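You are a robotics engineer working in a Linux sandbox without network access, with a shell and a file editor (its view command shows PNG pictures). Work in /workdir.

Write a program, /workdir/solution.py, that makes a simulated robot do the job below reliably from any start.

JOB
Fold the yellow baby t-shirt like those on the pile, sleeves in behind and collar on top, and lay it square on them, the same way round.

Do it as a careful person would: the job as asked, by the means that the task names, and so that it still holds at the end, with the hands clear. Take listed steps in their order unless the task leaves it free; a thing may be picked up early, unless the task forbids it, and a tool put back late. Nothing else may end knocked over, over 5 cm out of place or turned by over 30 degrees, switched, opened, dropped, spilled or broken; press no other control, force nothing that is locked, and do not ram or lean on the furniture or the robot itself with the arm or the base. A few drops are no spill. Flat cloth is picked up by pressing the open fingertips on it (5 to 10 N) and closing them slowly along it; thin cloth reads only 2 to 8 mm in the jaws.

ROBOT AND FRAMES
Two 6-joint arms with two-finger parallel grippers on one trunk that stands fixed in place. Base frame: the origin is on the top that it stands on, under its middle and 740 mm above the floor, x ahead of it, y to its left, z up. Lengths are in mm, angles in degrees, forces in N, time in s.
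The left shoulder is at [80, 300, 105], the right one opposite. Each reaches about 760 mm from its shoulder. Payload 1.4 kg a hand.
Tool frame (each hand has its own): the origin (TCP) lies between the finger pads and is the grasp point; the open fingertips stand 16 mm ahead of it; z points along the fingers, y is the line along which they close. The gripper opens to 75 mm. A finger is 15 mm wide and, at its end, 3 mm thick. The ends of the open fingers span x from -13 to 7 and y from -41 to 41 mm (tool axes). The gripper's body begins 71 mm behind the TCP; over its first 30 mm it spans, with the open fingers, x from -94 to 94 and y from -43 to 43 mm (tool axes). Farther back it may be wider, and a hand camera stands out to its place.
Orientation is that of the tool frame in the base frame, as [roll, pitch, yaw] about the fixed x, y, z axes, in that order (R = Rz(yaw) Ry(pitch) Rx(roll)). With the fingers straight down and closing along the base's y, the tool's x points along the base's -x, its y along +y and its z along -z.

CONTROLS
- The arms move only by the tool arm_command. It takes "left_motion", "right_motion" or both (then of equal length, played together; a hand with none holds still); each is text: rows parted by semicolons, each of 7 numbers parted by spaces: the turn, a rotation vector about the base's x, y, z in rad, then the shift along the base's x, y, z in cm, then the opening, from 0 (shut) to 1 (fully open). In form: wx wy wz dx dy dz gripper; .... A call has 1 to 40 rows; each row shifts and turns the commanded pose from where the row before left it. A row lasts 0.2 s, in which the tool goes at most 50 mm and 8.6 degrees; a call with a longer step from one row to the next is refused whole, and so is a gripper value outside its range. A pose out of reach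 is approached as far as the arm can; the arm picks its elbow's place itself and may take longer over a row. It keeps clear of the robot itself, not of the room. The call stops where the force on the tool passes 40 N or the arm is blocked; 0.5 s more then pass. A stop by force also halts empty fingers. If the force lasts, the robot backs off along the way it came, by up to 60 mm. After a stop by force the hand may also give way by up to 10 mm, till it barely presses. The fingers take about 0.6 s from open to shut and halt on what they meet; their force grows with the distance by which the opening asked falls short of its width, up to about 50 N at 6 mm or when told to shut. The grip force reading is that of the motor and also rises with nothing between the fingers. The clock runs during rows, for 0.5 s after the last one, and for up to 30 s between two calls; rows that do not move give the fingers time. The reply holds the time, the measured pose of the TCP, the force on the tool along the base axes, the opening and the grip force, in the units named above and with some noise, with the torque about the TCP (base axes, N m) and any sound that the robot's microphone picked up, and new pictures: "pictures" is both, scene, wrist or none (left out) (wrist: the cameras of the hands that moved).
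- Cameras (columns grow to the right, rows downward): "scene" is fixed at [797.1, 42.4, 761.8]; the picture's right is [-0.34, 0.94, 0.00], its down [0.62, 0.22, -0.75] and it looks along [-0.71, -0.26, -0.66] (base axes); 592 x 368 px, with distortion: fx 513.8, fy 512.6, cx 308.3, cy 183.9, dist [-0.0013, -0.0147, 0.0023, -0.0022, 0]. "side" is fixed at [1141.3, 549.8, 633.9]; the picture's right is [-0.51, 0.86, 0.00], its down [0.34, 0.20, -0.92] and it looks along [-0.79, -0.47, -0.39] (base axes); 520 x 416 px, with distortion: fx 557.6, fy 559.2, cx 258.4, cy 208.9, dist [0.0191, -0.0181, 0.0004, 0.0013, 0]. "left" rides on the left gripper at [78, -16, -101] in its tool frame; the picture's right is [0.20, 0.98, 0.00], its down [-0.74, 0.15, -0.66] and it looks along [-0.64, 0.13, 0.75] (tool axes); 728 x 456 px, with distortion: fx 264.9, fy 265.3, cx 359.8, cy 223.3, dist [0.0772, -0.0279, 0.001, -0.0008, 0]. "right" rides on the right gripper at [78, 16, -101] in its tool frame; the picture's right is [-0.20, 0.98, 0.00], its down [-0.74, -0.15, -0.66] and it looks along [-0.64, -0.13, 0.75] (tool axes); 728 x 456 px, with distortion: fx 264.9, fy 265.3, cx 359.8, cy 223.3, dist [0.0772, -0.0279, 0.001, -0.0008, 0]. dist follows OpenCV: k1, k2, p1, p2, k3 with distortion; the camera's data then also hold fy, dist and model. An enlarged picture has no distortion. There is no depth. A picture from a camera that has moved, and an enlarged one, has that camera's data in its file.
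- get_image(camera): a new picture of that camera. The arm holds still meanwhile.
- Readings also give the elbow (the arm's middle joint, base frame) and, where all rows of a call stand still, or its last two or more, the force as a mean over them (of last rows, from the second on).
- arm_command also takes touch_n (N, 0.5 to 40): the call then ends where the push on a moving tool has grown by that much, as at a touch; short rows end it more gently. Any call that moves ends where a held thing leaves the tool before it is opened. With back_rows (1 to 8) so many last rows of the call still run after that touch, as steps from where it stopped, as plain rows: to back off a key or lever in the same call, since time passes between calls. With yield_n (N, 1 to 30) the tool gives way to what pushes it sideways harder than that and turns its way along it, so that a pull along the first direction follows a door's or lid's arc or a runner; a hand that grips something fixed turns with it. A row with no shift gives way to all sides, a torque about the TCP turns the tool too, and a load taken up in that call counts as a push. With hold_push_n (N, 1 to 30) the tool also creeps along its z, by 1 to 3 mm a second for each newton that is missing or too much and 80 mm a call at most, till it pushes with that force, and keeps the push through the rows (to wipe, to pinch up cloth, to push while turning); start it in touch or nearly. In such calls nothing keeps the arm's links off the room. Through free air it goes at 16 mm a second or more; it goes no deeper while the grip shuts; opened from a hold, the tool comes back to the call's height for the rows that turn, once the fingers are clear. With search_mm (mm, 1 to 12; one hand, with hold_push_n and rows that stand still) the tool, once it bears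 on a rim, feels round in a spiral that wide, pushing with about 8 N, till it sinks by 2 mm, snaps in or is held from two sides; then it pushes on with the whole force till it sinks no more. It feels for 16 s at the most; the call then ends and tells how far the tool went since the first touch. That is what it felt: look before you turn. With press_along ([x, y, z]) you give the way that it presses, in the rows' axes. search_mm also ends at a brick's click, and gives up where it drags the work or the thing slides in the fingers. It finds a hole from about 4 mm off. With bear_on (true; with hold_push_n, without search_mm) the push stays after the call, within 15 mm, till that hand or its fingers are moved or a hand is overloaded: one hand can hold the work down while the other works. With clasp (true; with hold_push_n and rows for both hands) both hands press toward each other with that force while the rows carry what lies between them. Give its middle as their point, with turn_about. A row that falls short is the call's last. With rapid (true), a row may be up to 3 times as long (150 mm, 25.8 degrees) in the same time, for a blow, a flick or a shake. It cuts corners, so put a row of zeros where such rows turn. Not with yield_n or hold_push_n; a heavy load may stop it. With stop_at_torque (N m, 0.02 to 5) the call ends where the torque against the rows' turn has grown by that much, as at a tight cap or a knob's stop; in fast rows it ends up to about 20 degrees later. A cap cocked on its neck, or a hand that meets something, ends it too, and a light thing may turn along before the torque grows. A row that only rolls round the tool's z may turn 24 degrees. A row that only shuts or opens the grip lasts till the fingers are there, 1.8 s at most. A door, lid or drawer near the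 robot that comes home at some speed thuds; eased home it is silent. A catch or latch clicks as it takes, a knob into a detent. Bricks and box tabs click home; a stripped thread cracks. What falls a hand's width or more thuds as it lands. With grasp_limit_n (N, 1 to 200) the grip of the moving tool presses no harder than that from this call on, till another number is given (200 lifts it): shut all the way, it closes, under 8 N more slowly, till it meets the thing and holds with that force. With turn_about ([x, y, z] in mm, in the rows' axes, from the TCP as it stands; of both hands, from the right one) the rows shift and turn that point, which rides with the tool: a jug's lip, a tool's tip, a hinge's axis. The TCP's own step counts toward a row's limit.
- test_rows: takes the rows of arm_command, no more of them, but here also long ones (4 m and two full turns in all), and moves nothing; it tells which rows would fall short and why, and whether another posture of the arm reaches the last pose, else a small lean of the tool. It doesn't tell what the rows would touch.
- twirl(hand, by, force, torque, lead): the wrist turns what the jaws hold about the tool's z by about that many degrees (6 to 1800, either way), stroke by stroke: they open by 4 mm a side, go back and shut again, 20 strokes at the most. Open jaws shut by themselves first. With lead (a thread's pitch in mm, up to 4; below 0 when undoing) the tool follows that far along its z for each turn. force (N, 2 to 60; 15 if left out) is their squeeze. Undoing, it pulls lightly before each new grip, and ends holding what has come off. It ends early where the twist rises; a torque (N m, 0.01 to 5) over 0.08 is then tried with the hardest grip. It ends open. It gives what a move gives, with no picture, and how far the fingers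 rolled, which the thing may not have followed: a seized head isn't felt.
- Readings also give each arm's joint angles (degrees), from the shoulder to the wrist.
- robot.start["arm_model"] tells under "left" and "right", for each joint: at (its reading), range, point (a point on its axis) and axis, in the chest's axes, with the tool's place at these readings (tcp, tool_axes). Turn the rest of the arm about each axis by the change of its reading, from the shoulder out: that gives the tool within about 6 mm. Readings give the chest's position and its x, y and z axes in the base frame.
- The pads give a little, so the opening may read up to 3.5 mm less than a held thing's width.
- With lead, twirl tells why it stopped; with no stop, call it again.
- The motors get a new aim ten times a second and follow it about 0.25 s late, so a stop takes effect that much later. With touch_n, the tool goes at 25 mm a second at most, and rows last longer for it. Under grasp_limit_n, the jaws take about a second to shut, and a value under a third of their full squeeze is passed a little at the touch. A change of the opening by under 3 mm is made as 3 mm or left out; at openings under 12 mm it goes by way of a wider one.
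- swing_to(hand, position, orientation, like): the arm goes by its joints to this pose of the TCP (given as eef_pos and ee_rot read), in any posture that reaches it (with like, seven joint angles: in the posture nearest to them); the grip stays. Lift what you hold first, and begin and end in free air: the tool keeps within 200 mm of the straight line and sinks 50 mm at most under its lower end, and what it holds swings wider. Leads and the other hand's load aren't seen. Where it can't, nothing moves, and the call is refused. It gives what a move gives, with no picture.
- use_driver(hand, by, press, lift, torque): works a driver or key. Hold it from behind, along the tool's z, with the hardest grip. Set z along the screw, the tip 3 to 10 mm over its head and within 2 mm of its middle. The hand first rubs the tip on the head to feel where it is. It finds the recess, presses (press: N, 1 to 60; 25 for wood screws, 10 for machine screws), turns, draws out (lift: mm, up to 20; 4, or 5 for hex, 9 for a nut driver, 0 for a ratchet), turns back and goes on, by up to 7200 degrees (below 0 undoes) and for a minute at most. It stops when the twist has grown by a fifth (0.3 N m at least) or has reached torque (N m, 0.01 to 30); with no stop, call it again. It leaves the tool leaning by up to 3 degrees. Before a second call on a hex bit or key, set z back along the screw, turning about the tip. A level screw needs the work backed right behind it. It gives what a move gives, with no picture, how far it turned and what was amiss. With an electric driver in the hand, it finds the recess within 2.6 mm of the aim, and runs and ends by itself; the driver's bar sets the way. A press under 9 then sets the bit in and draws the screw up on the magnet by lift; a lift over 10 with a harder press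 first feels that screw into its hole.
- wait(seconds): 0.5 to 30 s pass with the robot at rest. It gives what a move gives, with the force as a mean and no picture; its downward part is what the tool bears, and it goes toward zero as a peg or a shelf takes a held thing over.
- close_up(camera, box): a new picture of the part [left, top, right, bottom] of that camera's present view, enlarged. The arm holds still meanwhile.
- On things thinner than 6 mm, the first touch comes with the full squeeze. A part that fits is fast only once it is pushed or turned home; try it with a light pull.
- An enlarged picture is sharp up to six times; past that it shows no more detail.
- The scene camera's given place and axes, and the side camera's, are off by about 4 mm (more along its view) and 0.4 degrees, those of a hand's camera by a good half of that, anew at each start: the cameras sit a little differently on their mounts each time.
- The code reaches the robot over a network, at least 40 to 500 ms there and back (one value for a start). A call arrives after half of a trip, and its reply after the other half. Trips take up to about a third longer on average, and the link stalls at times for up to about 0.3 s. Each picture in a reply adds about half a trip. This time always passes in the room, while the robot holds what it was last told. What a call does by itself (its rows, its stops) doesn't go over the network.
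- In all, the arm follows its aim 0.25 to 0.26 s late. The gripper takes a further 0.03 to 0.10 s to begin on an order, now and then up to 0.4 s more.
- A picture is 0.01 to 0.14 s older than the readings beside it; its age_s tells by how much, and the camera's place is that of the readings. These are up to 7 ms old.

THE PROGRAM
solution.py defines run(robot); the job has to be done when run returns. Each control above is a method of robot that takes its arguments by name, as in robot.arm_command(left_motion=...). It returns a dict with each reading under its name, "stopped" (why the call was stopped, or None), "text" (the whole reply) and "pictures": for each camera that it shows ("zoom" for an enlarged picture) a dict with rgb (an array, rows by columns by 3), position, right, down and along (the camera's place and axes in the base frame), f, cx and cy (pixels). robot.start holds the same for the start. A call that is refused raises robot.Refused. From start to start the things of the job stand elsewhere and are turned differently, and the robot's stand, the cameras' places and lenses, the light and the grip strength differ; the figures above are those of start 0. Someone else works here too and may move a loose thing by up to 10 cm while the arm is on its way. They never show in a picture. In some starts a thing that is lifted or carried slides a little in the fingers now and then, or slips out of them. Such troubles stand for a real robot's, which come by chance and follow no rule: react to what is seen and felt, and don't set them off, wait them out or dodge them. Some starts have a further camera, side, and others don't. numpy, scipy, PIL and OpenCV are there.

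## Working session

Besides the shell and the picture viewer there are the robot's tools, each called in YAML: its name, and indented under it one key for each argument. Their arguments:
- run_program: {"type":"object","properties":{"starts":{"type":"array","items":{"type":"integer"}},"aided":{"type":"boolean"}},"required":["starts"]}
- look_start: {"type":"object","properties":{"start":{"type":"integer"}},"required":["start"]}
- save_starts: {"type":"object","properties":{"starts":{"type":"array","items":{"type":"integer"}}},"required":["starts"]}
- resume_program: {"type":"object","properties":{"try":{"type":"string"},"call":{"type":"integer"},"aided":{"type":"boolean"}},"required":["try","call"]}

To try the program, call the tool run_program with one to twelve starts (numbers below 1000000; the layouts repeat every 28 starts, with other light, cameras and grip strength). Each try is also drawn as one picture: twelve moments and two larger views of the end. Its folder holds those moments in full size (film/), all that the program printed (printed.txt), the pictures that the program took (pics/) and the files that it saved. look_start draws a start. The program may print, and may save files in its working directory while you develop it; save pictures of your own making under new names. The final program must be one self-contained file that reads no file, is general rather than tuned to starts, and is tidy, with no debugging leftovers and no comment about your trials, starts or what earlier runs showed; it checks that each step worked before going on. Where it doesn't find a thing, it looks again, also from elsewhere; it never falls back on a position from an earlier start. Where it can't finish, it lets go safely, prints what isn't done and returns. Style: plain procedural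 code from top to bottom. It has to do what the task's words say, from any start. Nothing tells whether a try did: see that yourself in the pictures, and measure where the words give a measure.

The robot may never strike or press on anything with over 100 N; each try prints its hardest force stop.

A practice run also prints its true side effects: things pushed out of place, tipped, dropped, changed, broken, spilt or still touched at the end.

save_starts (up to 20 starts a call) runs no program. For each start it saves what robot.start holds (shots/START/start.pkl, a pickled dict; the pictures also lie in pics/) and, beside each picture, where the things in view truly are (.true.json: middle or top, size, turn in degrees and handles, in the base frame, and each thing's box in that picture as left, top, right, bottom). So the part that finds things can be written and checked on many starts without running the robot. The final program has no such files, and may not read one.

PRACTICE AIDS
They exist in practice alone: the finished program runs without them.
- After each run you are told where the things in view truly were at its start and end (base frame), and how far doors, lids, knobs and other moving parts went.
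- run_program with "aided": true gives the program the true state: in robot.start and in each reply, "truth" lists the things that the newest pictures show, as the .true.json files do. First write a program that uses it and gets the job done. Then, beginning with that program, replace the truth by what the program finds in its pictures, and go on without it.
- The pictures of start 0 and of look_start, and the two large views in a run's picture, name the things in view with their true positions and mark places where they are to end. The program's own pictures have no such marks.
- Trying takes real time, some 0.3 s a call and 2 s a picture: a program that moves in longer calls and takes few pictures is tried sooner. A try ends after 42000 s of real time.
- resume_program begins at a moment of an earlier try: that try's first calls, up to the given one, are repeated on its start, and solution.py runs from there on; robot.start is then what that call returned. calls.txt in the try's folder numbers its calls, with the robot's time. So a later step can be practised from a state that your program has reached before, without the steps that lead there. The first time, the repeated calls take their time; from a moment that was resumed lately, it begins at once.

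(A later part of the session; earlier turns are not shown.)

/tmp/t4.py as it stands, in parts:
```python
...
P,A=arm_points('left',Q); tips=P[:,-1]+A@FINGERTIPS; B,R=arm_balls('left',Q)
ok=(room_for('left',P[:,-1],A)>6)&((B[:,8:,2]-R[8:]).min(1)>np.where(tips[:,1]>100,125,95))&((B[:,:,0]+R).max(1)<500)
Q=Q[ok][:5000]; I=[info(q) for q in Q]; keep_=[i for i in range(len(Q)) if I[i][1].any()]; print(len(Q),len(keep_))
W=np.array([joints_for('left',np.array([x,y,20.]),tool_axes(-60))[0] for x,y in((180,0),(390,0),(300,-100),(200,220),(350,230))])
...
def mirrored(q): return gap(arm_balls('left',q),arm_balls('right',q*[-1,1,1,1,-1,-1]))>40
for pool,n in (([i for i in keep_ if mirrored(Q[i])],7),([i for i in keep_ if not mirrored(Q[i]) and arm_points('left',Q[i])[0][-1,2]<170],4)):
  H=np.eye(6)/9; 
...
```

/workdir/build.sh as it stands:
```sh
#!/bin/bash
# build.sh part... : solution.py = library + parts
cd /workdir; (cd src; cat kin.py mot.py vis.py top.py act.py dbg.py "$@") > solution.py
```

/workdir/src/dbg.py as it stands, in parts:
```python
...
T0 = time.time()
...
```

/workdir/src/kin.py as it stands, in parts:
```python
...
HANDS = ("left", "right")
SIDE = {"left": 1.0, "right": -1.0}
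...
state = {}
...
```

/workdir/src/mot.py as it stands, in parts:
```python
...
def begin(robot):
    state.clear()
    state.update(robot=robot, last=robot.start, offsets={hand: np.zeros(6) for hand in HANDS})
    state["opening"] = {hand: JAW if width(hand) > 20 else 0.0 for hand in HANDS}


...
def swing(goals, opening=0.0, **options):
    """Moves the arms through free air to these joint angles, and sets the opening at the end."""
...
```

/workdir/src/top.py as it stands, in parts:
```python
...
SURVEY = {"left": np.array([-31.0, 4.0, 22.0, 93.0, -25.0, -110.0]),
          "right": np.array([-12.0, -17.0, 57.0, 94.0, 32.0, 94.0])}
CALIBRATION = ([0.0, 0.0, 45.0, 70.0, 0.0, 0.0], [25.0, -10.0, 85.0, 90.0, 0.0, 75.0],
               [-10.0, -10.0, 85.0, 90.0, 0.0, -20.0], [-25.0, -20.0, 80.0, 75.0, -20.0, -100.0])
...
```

```bash
cd /workdir; sed -i 's/ok=(room_for/ok=(tips[:,0]>160)\&(room_for/; s/Q=Q\[ok\]\[:5000\]/Q=Q[ok][:12000]/; s/mirrored(Q\[i\])\],7)/mirrored(Q[i])],10)/' /tmp/t4.py; python3 /tmp/t4.py | tee /tmp/poses.txt; python3 - <<'EOF'
L=[l[:l.index(']')+1] for l in open('/tmp/poses.txt') if l[0]=='[']
open('/workdir/src/e9.py','w').write('''
BOTH = [%s]
ALONE = [%s]
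def run(robot):
    begin(robot); data = [robot.start]
    mirror = lambda q, h: np.array(q) * [SIDE[h], 1, 1, 1, SIDE[h], SIDE[h]]
    for q in [*CALIBRATION, *BOTH]:
        swing({h: mirror(q, h) for h in HANDS}, rest=2, pictures='wrist'); data.append(state['last'])
    swing(SURVEY, rest=2, pictures='wrist'); data.append(state['last'])
    for h in HANDS:
        for q in ALONE:
            swing({**PARKED, h: mirror(q, h)}, rest=2, pictures='wrist'); data.append(state['last'])
    pickle.dump([{k: (v if k != 'pictures' else {n: dict(p, rgb=cv2.imencode('.jpg', p['rgb'], [1, 97])[1]) for n, p in v.items()}) for k, v in d.items()} for d in data], open('data.pkl', 'wb'))
    print('real', int(time.time() - T0))
''' % (', '.join(L[:10]), ', '.join(L[10:])))
EOF
./build.sh e9.py; python3 tools/mock.py 6
```

```text
11780 643
[-70.0, -24.0, 97.0, 90.0, 2.0, 95.0] [0 1 1 0] [183.  103.  192.5] 6.5
[10.0, 13.0, 78.0, 91.0, -41.0, -76.0] [1 1 0 0] [394.9 216.1 185.9] 3.0
[-35.0, 2.0, 96.0, 87.0, -40.0, 19.0] [0 0 1 0] [185.1  94.1 127.8] 2.3
[-69.0, -33.0, 117.0, 44.0, 4.0, 43.0] [0 0 1 0] [203.8  38.7 181.7] 2.0
[-55.0, -12.0, 108.0, 84.0, 38.0, 75.0] [0 1 0 0] [288.4 209.7 157.1] 1.7
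[-65.0, -19.0, 39.0, 92.0, 7.0, 65.0] [0 0 1 0] [210.8 115.4 487.1] 1.5
[20.0, -14.0, 105.0, 84.0, -31.0, -63.0] [1 0 0 0] [294.4 259.1 158.7] 1.4
[11.0, -20.0, 115.0, 83.0, 34.0, 73.0] [1 0 0 0] [207.6 458.3 141.6] 1.3
[-60.0, -30.0, 102.0, 61.0, -23.0, 35.0] [0 0 1 0] [161.5  38.4 224.7] 1.2
[-41.0, -9.0, 89.0, 81.0, -4.0, 25.0] [0 0 1 0] [267.3 128.1 168.8] 1.2
[-67.0, 43.0, 41.0, 60.0, -29.0, 103.0] [0 0 1 0] [ 252.9 -269.3  136.2] 8.5
[-63.0, 2.0, 96.0, 38.0, -24.0, 19.0] [0 0 1 0] [197.3 -91.3 139.2] 3.1
[-66.0, 20.0, 70.0, 89.0, 18.0, 104.0] [0 1 0 0] [296.2  -7.1 133.7] 2.3
[-68.0, 27.0, 75.0, 33.0, -37.0, 80.0] [0 0 1 0] [ 202.  -230.8  118.5] 1.8
real 0
mock 6 t 70 held 0 calls 23
```

run_program:
  starts: [0,2,6,7,9,5,11,14]
  aided: true

```text
start 0: the program ran to its end; ended at 84 s after 23 calls; force stops 0; side effects: none; picture: runs/015_start0/film.png
truly, at the start (base frame, mm): baby t-shirt middle [244.0, -260.0, 28.0], its own corners (two of the hem, then the upper outer ends) [[265.0, -237.0, 1.0], [231.0, -218.0, 1.0], [189.0, -289.0, 1.0], [299.0, -176.0, 24.0]], the middle of its top edge [310.0, -307.0, 8.0], 25% lying open; folded baby t-shirt middle [265.0, 149.0, 30.0], turned 90.0 degrees; folded baby t-shirt middle [269.0, 146.0, 10.0], turned 87.0 degrees
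truly, at the end (base frame, mm): baby t-shirt middle [244.0, -260.0, 28.0], its own corners (two of the hem, then the upper outer ends) [[265.0, -237.0, 1.0], [231.0, -218.0, 1.0], [189.0, -289.0, 1.0], [299.0, -176.0, 24.0]], the middle of its top edge [310.0, -307.0, 8.0], 25% lying open; folded baby t-shirt middle [265.0, 149.0, 30.0], turned 90.0 degrees; folded baby t-shirt middle [269.0, 146.0, 10.0], turned 87.0 degrees
real 115

start 2: the program ran to its end; ended at 84 s after 23 calls; force stops 0; side effects: none; picture: runs/015_start2/film.png
truly, at the start (base frame, mm): baby t-shirt middle [227.0, -150.0, 28.0], its own corners (two of the hem, then the upper outer ends) [[257.0, -142.0, 1.0], [240.0, -108.0, 1.0], [166.0, -145.0, 1.0], [319.0, -110.0, 24.0]], the middle of its top edge [257.0, -226.0, 8.0], 25% lying open; folded baby t-shirt middle [259.0, 213.0, 30.0], turned 91.0 degrees; folded baby t-shirt middle [262.0, 211.0, 10.0], turned 88.0 degrees
truly, at the end (base frame, mm): baby t-shirt middle [231.0, -158.0, 22.0], its own corners (two of the hem, then the upper outer ends) [[257.0, -142.0, 1.0], [240.0, -108.0, 1.0], [166.0, -145.0, 1.0], [323.0, -123.0, 1.0]], the middle of its top edge [254.0, -229.0, 6.0], 30% lying open; folded baby t-shirt middle [259.0, 213.0, 30.0], turned 91.0 degrees; folded baby t-shirt middle [262.0, 211.0, 10.0], turned 88.0 degrees
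real 138

start 6: the program ran to its end; ended at 75 s after 23 calls; force stops 0; side effects: none; picture: runs/015_start6/film.png
truly, at the start (base frame, mm): baby t-shirt middle [324.0, -192.0, 28.0], its own corners (two of the hem, then the upper outer ends) [[347.0, -171.0, 1.0], [314.0, -150.0, 1.0], [268.0, -218.0, 1.0], [384.0, -113.0, 24.0]], the middle of its top edge [387.0, -243.0, 8.0], 25% lying open; folded baby t-shirt middle [275.0, 166.0, 30.0], turned 95.0 degrees; folded baby t-shirt middle [279.0, 164.0, 10.0], turned 92.0 degrees
truly, at the end (base frame, mm): baby t-shirt middle [324.0, -192.0, 28.0], its own corners (two of the hem, then the upper outer ends) [[347.0, -171.0, 1.0], [314.0, -150.0, 1.0], [268.0, -218.0, 1.0], [384.0, -113.0, 24.0]], the middle of its top edge [387.0, -243.0, 8.0], 25% lying open; folded baby t-shirt middle [275.0, 166.0, 30.0], turned 95.0 degrees; folded baby t-shirt middle [279.0, 164.0, 10.0], turned 92.0 degrees
real 110

start 7: the program ran to its end; ended at 70 s after 23 calls; force stops 0; side effects: none; picture: runs/015_start7/film.png
truly, at the start (base frame, mm): baby t-shirt middle [222.0, -182.0, 28.0], its own corners (two of the hem, then the upper outer ends) [[193.0, -193.0, 1.0], [214.0, -225.0, 1.0], [284.0, -182.0, 1.0], [135.0, -231.0, 24.0]], the middle of its top edge [185.0, -110.0, 8.0], 25% lying open; shallow wash basket middle [421.0, 227.0, 28.0], turned -82.0 degrees; folded baby t-shirt middle [125.0, -557.0, 30.0], turned -89.0 degrees; folded baby t-shirt middle [121.0, -555.0, 10.0], turned -91.0 degrees
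truly, at the end (base frame, mm): baby t-shirt middle [222.0, -182.0, 28.0], its own corners (two of the hem, then the upper outer ends) [[193.0, -193.0, 1.0], [214.0, -225.0, 1.0], [284.0, -182.0, 1.0], [135.0, -231.0, 24.0]], the middle of its top edge [185.0, -110.0, 8.0], 25% lying open; shallow wash basket middle [421.0, 227.0, 28.0], turned -82.0 degrees
real 105

start 9: the program ran to its end; ended at 69 s after 23 calls; force stops 0; side effects: none; picture: runs/015_start9/film.png
truly, at the start (base frame, mm): baby t-shirt middle [275.0, -191.0, 28.0], its own corners (two of the hem, then the upper outer ends) [[300.0, -172.0, 1.0], [271.0, -147.0, 1.0], [216.0, -209.0, 1.0], [345.0, -119.0, 24.0]], the middle of its top edge [332.0, -249.0, 8.0], 25% lying open; folded baby t-shirt middle [288.0, 192.0, 30.0], turned 90.0 degrees; folded baby t-shirt middle [292.0, 189.0, 10.0], turned 87.0 degrees
truly, at the end (base frame, mm): baby t-shirt middle [275.0, -191.0, 28.0], its own corners (two of the hem, then the upper outer ends) [[300.0, -172.0, 1.0], [271.0, -147.0, 1.0], [216.0, -209.0, 1.0], [345.0, -119.0, 24.0]], the middle of its top edge [332.0, -249.0, 8.0], 25% lying open; folded baby t-shirt middle [288.0, 192.0, 30.0], turned 90.0 degrees; folded baby t-shirt middle [292.0, 189.0, 10.0], turned 87.0 degrees
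real 107

start 5: the program ran to its end; ended at 78 s after 23 calls; force stops 0; side effects: none; picture: runs/015_start5/film.png
truly, at the start (base frame, mm): baby t-shirt middle [190.0, -110.0, 28.0], its own corners (two of the hem, then the upper outer ends) [[212.0, -88.0, 1.0], [180.0, -67.0, 1.0], [134.0, -135.0, 1.0], [250.0, -30.0, 24.0]], the middle of its top edge [253.0, -161.0, 8.0], 25% lying open; folded baby t-shirt middle [239.0, 199.0, 30.0], turned 91.0 degrees; folded baby t-shirt middle [242.0, 196.0, 10.0], turned 89.0 degrees
truly, at the end (base frame, mm): baby t-shirt middle [190.0, -110.0, 28.0], its own corners (two of the hem, then the upper outer ends) [[212.0, -88.0, 1.0], [180.0, -67.0, 1.0], [134.0, -135.0, 1.0], [250.0, -30.0, 24.0]], the middle of its top edge [253.0, -161.0, 8.0], 25% lying open; folded baby t-shirt middle [239.0, 199.0, 30.0], turned 91.0 degrees; folded baby t-shirt middle [242.0, 196.0, 10.0], turned 89.0 degrees
real 111

start 11: the program ran to its end; ended at 69 s after 23 calls; force stops 0; side effects: none; picture: runs/015_start11/film.png
truly, at the start (base frame, mm): baby t-shirt middle [274.0, -42.0, 28.0], its own corners (two of the hem, then the upper outer ends) [[299.0, -23.0, 1.0], [270.0, 2.0, 1.0], [214.0, -59.0, 1.0], [345.0, 29.0, 24.0]], the middle of its top edge [329.0, -101.0, 8.0], 25% lying open; folded baby t-shirt middle [244.0, 263.0, 30.0], turned 98.0 degrees; folded baby t-shirt middle [248.0, 261.0, 10.0], turned 95.0 degrees
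truly, at the end (base frame, mm): baby t-shirt middle [280.0, -48.0, 22.0], its own corners (two of the hem, then the upper outer ends) [[299.0, -23.0, 1.0], [270.0, 2.0, 1.0], [214.0, -59.0, 1.0], [354.0, 14.0, 1.0]], the middle of its top edge [327.0, -106.0, 6.0], 29% lying open; folded baby t-shirt middle [244.0, 263.0, 30.0], turned 98.0 degrees; folded baby t-shirt middle [248.0, 261.0, 10.0], turned 95.0 degrees
real 110

start 14: the program ran to its end; ended at 71 s after 23 calls; force stops 0; side effects: none; picture: runs/015_start14/film.png
truly, at the start (base frame, mm): baby t-shirt middle [211.0, -153.0, 28.0], its own corners (two of the hem, then the upper outer ends) [[189.0, -175.0, 1.0], [222.0, -195.0, 1.0], [266.0, -125.0, 1.0], [153.0, -235.0, 24.0]], the middle of its top edge [146.0, -104.0, 8.0], 25% lying open; shallow wash basket middle [395.0, 307.0, 28.0], turned -76.0 degrees; folded baby t-shirt middle [186.0, -504.0, 30.0], turned -82.0 degrees; folded baby t-shirt middle [182.0, -502.0, 10.0], turned -85.0 degrees
truly, at the end (base frame, mm): baby t-shirt middle [211.0, -153.0, 28.0], its own corners (two of the hem, then the upper outer ends) [[189.0, -175.0, 1.0], [222.0, -195.0, 1.0], [266.0, -125.0, 1.0], [153.0, -235.0, 24.0]], the middle of its top edge [146.0, -104.0, 8.0], 25% lying open; shallow wash basket middle [395.0, 307.0, 28.0], turned -76.0 degrees
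real 111
```

```bash
cd /workdir; ls; ls src tools runs | head -150; cat build.sh; wc -l src/*
```

```text
build.sh
old
pics
runs
shots
solution.py
src
start0
tools
view
runs:
004_start0
005_start0
005_start15
005_start8
005_start9
006_start0
006_start15
006_start8
006_start9
007_start0
007_start15
007_start20
007_start3
007_start7
007_start9
008_start0
008_start1
008_start10
008_start14
008_start2
008_start3
008_start4
008_start5
008_start6
008_start7
008_start8
008_start9
009_start0
009_start1
010_start0
010_start1
010_start3
010_start9
011_start6
012_start6
013_start6
014_start6
015_start0
015_start11
015_start14
015_start2
015_start5
015_start6
015_start7
015_start9

src:
act.py
dbg.py
e1.py
e2.py
e3.py
e4.py
e5.py
e6.py
e7.py
e8.py
e9.py
kin.py
lib0.py
mot.py
off6.py
top.py
vis.py

tools:
cam.py
fitcol.py
m0.py
m1.py
manh.py
mock.py
mont.py
var.py
#!/bin/bash
# build.sh part... : solution.py = library + parts
cd /workdir; (cd src; cat kin.py mot.py vis.py top.py act.py dbg.py "$@") > solution.py
  179 src/act.py
   41 src/dbg.py
   20 src/e1.py
   47 src/e2.py
   18 src/e3.py
   52 src/e4.py
   49 src/e5.py
   43 src/e6.py
   68 src/e7.py
   87 src/e8.py
   14 src/e9.py
  161 src/kin.py
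   47 src/lib0.py
  117 src/mot.py
    1 src/off6.py
  134 src/top.py
  117 src/vis.py
 1195 total
```

```bash
cd /workdir; cat src/kin.py src/mot.py src/vis.py
```

```text
"""Folds the yellow baby t-shirt and lays it on the pile."""
import itertools

import cv2
import numpy as np
from scipy import ndimage
from scipy.optimize import minimize
from scipy.spatial import cKDTree
from scipy.spatial.transform import Rotation

HANDS = ("left", "right")
SIDE = {"left": 1.0, "right": -1.0}
OTHER = {"left": "right", "right": "left"}
UP = np.array([0.0, 0.0, 1.0])
state = {}


class Failed(Exception):
    """The job cannot be finished."""


# ---------------------------------------------------------------- geometry

def rot(axis, degrees):
    angle = np.radians(degrees)
    i = "xyz".index(axis)
    j, k = (i + 1) % 3, (i + 2) % 3
    matrix = np.zeros(np.shape(angle) + (3, 3))
    matrix[..., i, i] = 1.0
    matrix[..., j, j] = matrix[..., k, k] = np.cos(angle)
    matrix[..., k, j], matrix[..., j, k] = np.sin(angle), -np.sin(angle)
    return matrix


def length(v):
    return np.linalg.norm(v, axis=-1)


def unit(v):
    return np.asarray(v, float) / np.maximum(length(v), 1e-9)[..., None]


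def heading(v):
    return np.degrees(np.arctan2(np.asarray(v)[..., 1], np.asarray(v)[..., 0]))


def toward(degrees):
    return np.stack([np.cos(np.radians(degrees)), np.sin(np.radians(degrees))], -1)


def wrap(degrees):
    return (degrees + 180.0) % 360.0 - 180.0


def at(xy, z):
    return np.array([xy[0], xy[1], z], float)


def turn_between(a, b):
    return Rotation.from_matrix(b @ a.T).as_rotvec()


def frame_at(origin, degrees):
    """A level frame: its origin, and its two axes as rows."""
    return np.asarray(origin, float), toward(np.array([degrees, degrees + 90.0]))


def out_of(frame, points):
    return frame[0] + np.asarray(points, float) @ frame[1]


def into(frame, points):
    return (np.asarray(points, float) - frame[0]) @ frame[1].T


# ---------------------------------------------------------------- the arms

UPPER_ARM, FOREARM, WRIST, HAND = 264.0, 252.2, 73.3, np.array([42.5, 0.0, 167.2])
JOINT_LOW = np.array([-145.0, -85.0, 8.0, -72.0, -85.0, -115.0])
JOINT_HIGH = np.array([145.0, 115.0, 158.0, 99.5, 85.0, 115.0])
FINGERTIPS = np.array([-3.0, 0.0, 16.0])  # the middle between them, in the tool's frame
HAND_BALLS = np.array([(-14, 0, -11, 14), (-52, 38, -70, 12), (-52, -38, -70, 12), (-88, 42, -100, 14), (-90, -36, -78, 14),
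                       (-4, 34, -62, 12), (-4, -34, -62, 12), (84, -20, -106, 14), (-45, 0, -95, 36), (-45, 0, -150, 37),
                       (-47, 0, -195, 37)], float)
MAST = np.linspace([0.0, 0.0, 20.0], [0.0, 0.0, 740.0], 19), np.r_[68.0, 52.0, np.full(17, 27.0)]


def arm_base(hand):
    return np.array([60.0, 300.0 * SIDE[hand]])


def bearing(hand, point):
    return heading(np.asarray(point)[..., :2] - arm_base(hand))


def tool_axes(yaw, tilt=(0.0, 0.0)):
    """Fingers down and turned by yaw, then tilted toward the level vector tilt by its length in degrees."""
    way = heading(tilt)
    return rot("z", way) @ rot("y", -length(tilt)) @ rot("z", yaw - way) @ np.diag([-1.0, 1.0, -1.0])


def joints_for(hand, p, axes):
    """Joint angles (between the links) of poses, and their least margins to the limits in degrees."""
    c = p - axes @ HAND - at(arm_base(hand), 105.0)
    azimuth = heading(c)
    local = rot("z", -azimuth) @ axes
    sideways = np.degrees(np.arcsin(np.clip(local[..., 1, 2], -1, 1)))
    pitch = np.degrees(np.arctan2(local[..., 0, 2], local[..., 2, 2])) % 360.0
    roll = heading((rot("x", sideways) @ rot("y", -pitch) @ local)[..., 0])
    r = length(c[..., :2]) - 20.0 - WRIST * np.sin(np.radians(pitch))
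    z = c[..., 2] - WRIST * np.cos(np.radians(pitch))
    span = np.hypot(r, z)
    bend = np.arccos(np.clip((span ** 2 - UPPER_ARM ** 2 - FOREARM ** 2) / (2 * UPPER_ARM * FOREARM), -1, 1))
    shoulder = np.degrees(np.arctan2(r, z) - np.arctan2(FOREARM * np.sin(bend), UPPER_ARM + FOREARM * np.cos(bend)))
    bend = np.degrees(bend)
    q = np.stack([azimuth, shoulder, bend, pitch - shoulder - bend, sideways, roll], -1)
    read = q - state["offsets"][hand]
    margin = np.minimum(read - JOINT_LOW, JOINT_HIGH - read).min(-1)
    return q, np.minimum(margin, (UPPER_ARM + FOREARM - span) / 2.0 - 4.0)


def arm_points(hand, q):
    """Shoulder, elbow, wrist, hand's root and TCP, and the tool's axes, at these joint angles."""
    plane, pitches = rot("z", q[..., 0]), np.cumsum(q[..., 1:4], -1)
    points = [at(arm_base(hand), 105.0) + plane[..., 0] * 20.0]
    for i, link in enumerate((UPPER_ARM, FOREARM, WRIST)):
        points.append(points[-1] + link * (plane @ rot("y", pitches[..., i]))[..., 2])
    axes = plane @ rot("y", pitches[..., 2]) @ rot("x", -q[..., 4]) @ rot("z", q[..., 5])
    return np.stack(points + [points[-1] + axes @ HAND], -2), axes


def arm_balls(hand, q):
    """Centres and radii of balls that cover an arm: 8 up to the elbow, 8 from there to the wrist, then the hand's."""
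    points, axes = arm_points(hand, q)
    foot = np.broadcast_to(at(arm_base(hand), 15.0), points[..., 0, :].shape)
    chain = [foot, points[..., 0, :], points[..., 1, :], points[..., 2, :]]
    links = [np.linspace(a, b, count, endpoint=False, axis=-2) for a, b, count in zip(chain, chain[1:], (2, 6, 6))]
    own = points[..., 4:, :] + (HAND_BALLS[:, :3] * [1.0, SIDE[hand], 1.0]) @ np.swapaxes(axes, -1, -2)
    motor = points[..., 3, :] - 66.0 * (rot("z", q[..., 0]) @ rot("y", q[..., 1:4].sum(-1)))[..., 0]
    radii = np.r_[45.0, 48.0, 60.0, np.full(11, 44.0), 52.0, 37.0, HAND_BALLS[:, 3]]
    return np.concatenate(links + [points[..., 2:3, :], motor[..., None, :], own], -2), radii


def gap(a, b):
    return (length(a[0][..., :, None, :] - b[0][..., None, :, :]) - a[1][:, None] - b[1]).min((-1, -2))


def room_for(hand, p, axes):
    """How freely the arm holds these poses: the least of its joints' margins and its gaps to itself and the mast."""
    q, margin = joints_for(hand, p, axes)
    centres, radii = arm_balls(hand, q)
    own = gap((centres[..., 16:, :], radii[16:]), (centres[..., :7, :], radii[:7]))
    mast = gap((centres[..., 8:, :], radii[8:]), MAST)
    return np.minimum(margin, np.minimum(own, mast) / 2.0 - 5.0)


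def tcp_for(tips, axes, opening=0.0):
    """The TCP that puts the fingertips' middle over these points, and the lowest tip at their height."""
    p = tips - axes @ FINGERTIPS
    p[..., 2] += 10.0 * np.abs(axes[..., 2, 0]) + (opening / 2.0 + 2.0) * np.abs(axes[..., 2, 1])
    return p


# ---------------------------------------------------------------- moving

PARKED = {"left": np.array([25.0, -20.0, 75.0, 85.0, 0.0, -40.0]),
          "right": np.array([-25.0, -20.0, 75.0, 85.0, 0.0, 40.0])}
JAW = 75.0
APART = 14.0  # the least gap between the two arms


def shifted(hand, p, axes, sign):
    """The true pose for a motor reading (sign 1), or the reading for a true pose (sign -1)."""
    q = joints_for(hand, p, axes)[0]
    (before, turned), (after, now) = arm_points(hand, q), arm_points(hand, q + sign * state["offsets"][hand])
    return p + after[-1] - before[-1], now @ turned.T @ axes


def reading(hand, reply=None):
    reply = reply or state["last"]
    return (np.array(reply[hand + "_eef_pos"], float),
            Rotation.from_euler("xyz", reply[hand + "_ee_rot"], degrees=True).as_matrix())


def pose(hand):
    return shifted(hand, *reading(hand), 1)


def joints(hand):
    return joints_for(hand, *pose(hand))[0]


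def width(hand):
    return state["last"][hand + "_width"]


def begin(robot):
    state.clear()
    state.update(robot=robot, last=robot.start, offsets={hand: np.zeros(6) for hand in HANDS})
    state["opening"] = {hand: JAW if width(hand) > 20 else 0.0 for hand in HANDS}


def send(rows, **options):
    """Plays each hand's rows of (turn, shift, opening); tells whether all of them ran."""
    text = {hand + "_motion": "; ".join(" ".join("%.4f" % v for v in [*turn, *(shift / 10.0), opening / JAW])
                                        for turn, shift, opening in steps) for hand, steps in rows.items()}
    reply = state["last"] = state["robot"].arm_command(**text, **options)
    whole = not reply["stopped"] and "out of reach" not in reply["text"]
    for hand, steps in rows.items():
        state["opening"][hand] = steps[-1][2] if whole or width(hand) > 12.0 else 0.0
    log(rows, options, reply)
    return whole


def move(paths, speed=48.0, rest=0, pictures="none", **options):
    """Takes each hand through its (position, axes, opening); both reach their n-th one together."""
    turn_step = 0.0029 * max(speed, 50.0)
    now = {hand: reading(hand) for hand in paths}
    rows = {hand: [] for hand in paths}
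    for goals in zip(*paths.values()):
        legs = {}
        for hand, (p, axes, opening) in zip(paths, goals):
            p, axes = shifted(hand, p, axes, -1)
            legs[hand] = turn_between(now[hand][1], axes), p - now[hand][0], opening
            now[hand] = p, axes
        count = max(max(length(turn) / turn_step, length(shift) / speed) for turn, shift, _ in legs.values())
        count = max(1, int(np.ceil(count)))
        for hand, (turn, shift, opening) in legs.items():
            rows[hand] += [(turn / count, shift / count, opening)] * count
    for steps in rows.values():
        steps += [(np.zeros(3), np.zeros(3), steps[-1][2])] * rest
    total = len(next(iter(rows.values())))
    if speed > 50.0:
        options["rapid"] = True
    return all(send({hand: steps[first:first + 40] for hand, steps in rows.items()},
                    pictures=pictures if first + 40 >= total else "none", **options) for first in range(0, total, 40))


def sweep(stations):
    """The joint angles of both arms in small steps through these stations."""
    steps = {hand: [] for hand in HANDS}
    for start, end in zip(stations, stations[1:]):
        longest = 0.0
        for hand in HANDS:
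            points, axes = arm_points(hand, np.linspace(start[hand], end[hand], 9))
            turns = Rotation.from_matrix(axes[1:] @ np.swapaxes(axes[:-1], 1, 2)).magnitude()
            longest = max(longest, 8 * length(np.diff(points[:, -1], axis=0)).max() / 85.0, 8 * turns.max() / 0.24)
        for hand in HANDS:
            steps[hand] += list(np.linspace(start[hand], end[hand], int(longest) + 2)[1:])
    return {hand: np.array(q) for hand, q in steps.items()}


def swing_path(goals):
    """A way for both arms to these joint angles (a hand with none stays) that keeps them clear of each other."""
    start = {hand: joints(hand) for hand in HANDS}
    end = {**start, **goals}
    detours = [[], *([{**start, hand: end[hand]}] for hand in HANDS), *([{**start, hand: PARKED[hand]},
               {**end, hand: PARKED[hand]}] for hand in HANDS), [PARKED]]
    found = []
    for detour in detours:
        steps = sweep([start, *detour, end])
        apart = gap(*(arm_balls(hand, steps[hand]) for hand in HANDS))
        found.append((min(apart.min() - min(apart[-1], APART + 6.0), 0.0), -len(apart), steps))
    steps = max(found, key=lambda way: way[:2])[2]
    return {hand: [(points[-1], axes) for points, axes in zip(*arm_points(hand, steps[hand]))] for hand in HANDS}


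def swing(goals, opening=0.0, **options):
    """Moves the arms through free air to these joint angles, and sets the opening at the end."""
    for attempt in range(3):
        paths = {hand: [(*step, opening if i >= len(path) - 3 else state["opening"][hand]) for i, step in enumerate(path)]
                 for hand, path in swing_path(goals).items()}
        if move(paths, speed=100.0, **options):
            return
        for hand in HANDS:
            p, axes = pose(hand)
            move({hand: [(p + 30.0 * (UP + at(toward(bearing(hand, p) + 60.0 * SIDE[hand]), 0.0)), axes, JAW / 2)]})
    raise Failed("the arms do not get to where they are sent")

# ---------------------------------------------------------------- cameras

def camera_from(picture, hand=None, reply=None):
    """A picture with its camera's data; a hand's camera is put where the calibrated arm holds it."""
    left, _, right = np.linalg.svd(np.array([picture["right"], picture["down"], picture["along"]], float))
    f = float(picture["f"])
    camera = dict(rgb=picture["rgb"], position=np.array(picture["position"], float), axes=left @ right, hand=hand,
                  lens=np.array([[f, 0, picture["cx"]], [0, picture.get("fy", f), picture["cy"]], [0, 0, 1.0]]),
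                  dist=np.array(picture.get("dist", np.zeros(5)), float))
    if hand:
        p, axes = reading(hand, reply)
        true_p, true_axes = shifted(hand, p, axes, 1)
        turn = true_axes @ axes.T
        camera.update(position=true_p + turn @ (camera["position"] - p), axes=camera["axes"] @ turn.T,
                      tool=(true_p, true_axes), opening=(reply or state["last"])[hand + "_width"])
    return camera


def look(name):
    return camera_from(state["robot"].get_image(camera=name)["pictures"][name], name if name in HANDS else None)


def project(camera, points):
    local = (np.asarray(points, float) - camera["position"]) @ camera["axes"].T
    depth = np.maximum(local[..., 2], 1e-3)
    x, y = local[..., 0] / depth, local[..., 1] / depth
    k1, k2, p1, p2 = camera["dist"][:4]
    r2 = x * x + y * y
    scale = 1 + k1 * r2 + k2 * r2 * r2
    lens = camera["lens"]
    u = lens[0, 0] * (x * scale + 2 * p1 * x * y + p2 * (r2 + 2 * x * x)) + lens[0, 2]
    v = lens[1, 1] * (y * scale + p1 * (r2 + 2 * y * y) + 2 * p2 * x * y) + lens[1, 2]
    return np.where(((depth > 1) & (r2 < 3.0))[..., None], np.stack([u, v], -1), -1e4)


def rays(camera, pixels):
    flat = cv2.undistortPointsIter(np.asarray(pixels, float).reshape(-1, 1, 2), camera["lens"], camera["dist"],
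                                   None, None, (cv2.TERM_CRITERIA_COUNT, 30, 0)).reshape(-1, 2)
    ways = np.c_[flat, np.ones(len(flat))] @ camera["axes"]
    return ways / np.linalg.norm(ways, axis=1, keepdims=True)


def own_hand_mask(camera):
    """The pixels in which a hand's camera sees its own gripper."""
    mask = np.zeros(camera["rgb"].shape[:2], np.uint8)
    if camera["hand"]:
        p, axes = camera["tool"]
        half = camera["opening"] / 2.0
        parts = [[(x, y, -62.0) for x in (-90.0, 4.0) for y in (-56.0 - half / 3, 56.0 + half / 3)]
                 + [(x, y, -90.0) for x in (-20.0, 2.0) for y in (-50.0, 50.0)]]
        for side in (-1.0, 1.0):
            parts.append([(x, side * (half + y), z) for x, y, z in
                          ((9, -1, 18), (9, 4, 18), (-14, -1, 18), (-14, 4, 18), (10, -1, -55), (10, 32, -55),
                           (-60, -1, -70), (-60, 32, -70), (10, 9, -8))])
        for part in parts:
            pixels = project(camera, p + np.array(part) @ axes.T)
            cv2.fillConvexPoly(mask, cv2.convexHull(pixels[pixels[:, 0] > -5e3].astype(np.int32)), 1)
    return mask > 0


def line_planes(camera):
    """Normals of the planes through the camera and the picture's straight lines, and the lines' lengths."""
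    found = cv2.createLineSegmentDetector().detect(cv2.cvtColor(camera["rgb"], cv2.COLOR_RGB2GRAY))[0]
    if found is None:
        return np.zeros((0, 3)), np.zeros(0)
    lines = found.reshape(-1, 2, 2)
    lengths = np.linalg.norm(lines[:, 0] - lines[:, 1], axis=1)
    hidden = ndimage.binary_dilation(own_hand_mask(camera), iterations=6)
    middle = np.clip(lines.mean(1).astype(int), 0, np.array(hidden.shape[::-1]) - 1)
    keep = (lengths > 18) & ~hidden[middle[:, 1], middle[:, 0]]
    if not keep.any():
        return np.zeros((0, 3)), np.zeros(0)
    normals = np.cross(rays(camera, lines[keep, 0]), rays(camera, lines[keep, 1]))
    return normals / np.linalg.norm(normals, axis=1, keepdims=True), lengths[keep]


def joint_offsets(errors):
    """Offsets of all joints from those of base, pitch, wrist and roll; the pitch is shared so that the tips stay put."""
    q = joints_for("left", np.array([380.0, 300.0, 80.0]), tool_axes(0.0))[0]
    levers = np.array([(arm_points("left", q + step)[0][-1] - arm_points("left", q)[0][-1])[::2] for step in np.eye(6)[1:4]])
    share = np.cross(levers[:, 0], levers[:, 1])
    return np.array([errors[0], *(errors[1] * share / share.sum()), errors[2], errors[3]])


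def fit_offsets(shots, fixed):
    """Finds the joints' offsets that make the room's lines run along three square directions in all pictures."""
    room_lines = [line_planes(camera) for camera in fixed]

    def agreement(normals, lengths, room, spread):
        return (lengths * np.exp(-0.5 * (np.abs(normals @ room).min(1) / spread) ** 2)).sum()

    yaws = np.arange(-45.0, 45.0, 0.1)
    yaw = yaws[np.argmax([sum(agreement(*lines, rot("z", a), 0.01) for lines in room_lines) for a in yaws])]
    room = rot("z", yaw)
    unit_offsets = np.array([joint_offsets(e) for e in np.eye(4)])
    for hand in HANDS:
        seen = []
        for camera in shots[hand]:
            q = joints_for(hand, *camera["tool"])[0]
            turns = [turn_between(arm_points(hand, q)[1], arm_points(hand, q + d)[1]) for d in unit_offsets]
            seen.append((*line_planes(camera), np.array(turns)))

        def misfit(errors, spread):
            score = sum(agreement(normals, lengths, Rotation.from_rotvec(-errors @ turns).as_matrix() @ room, spread)
                        for normals, lengths, turns in seen)
            return -score + 20.0 * ((errors / [0.5, 4.0, 1.2, 3.0]) ** 2).sum()

        fits = []
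        for errors in [np.array([0.0, a, 0.0, b]) for a in (-4.0, 0.0, 4.0) for b in (-2.5, 2.5)]:
            for spread in (0.03, 0.012, 0.006):
                result = minimize(misfit, errors, args=(spread,))
                errors = result.x
            fits.append((result.fun, errors))
        state["offsets"][hand] = min(fits, key=lambda fit: fit[0])[1] @ unit_offsets
    state["room_yaw"] = yaw
```

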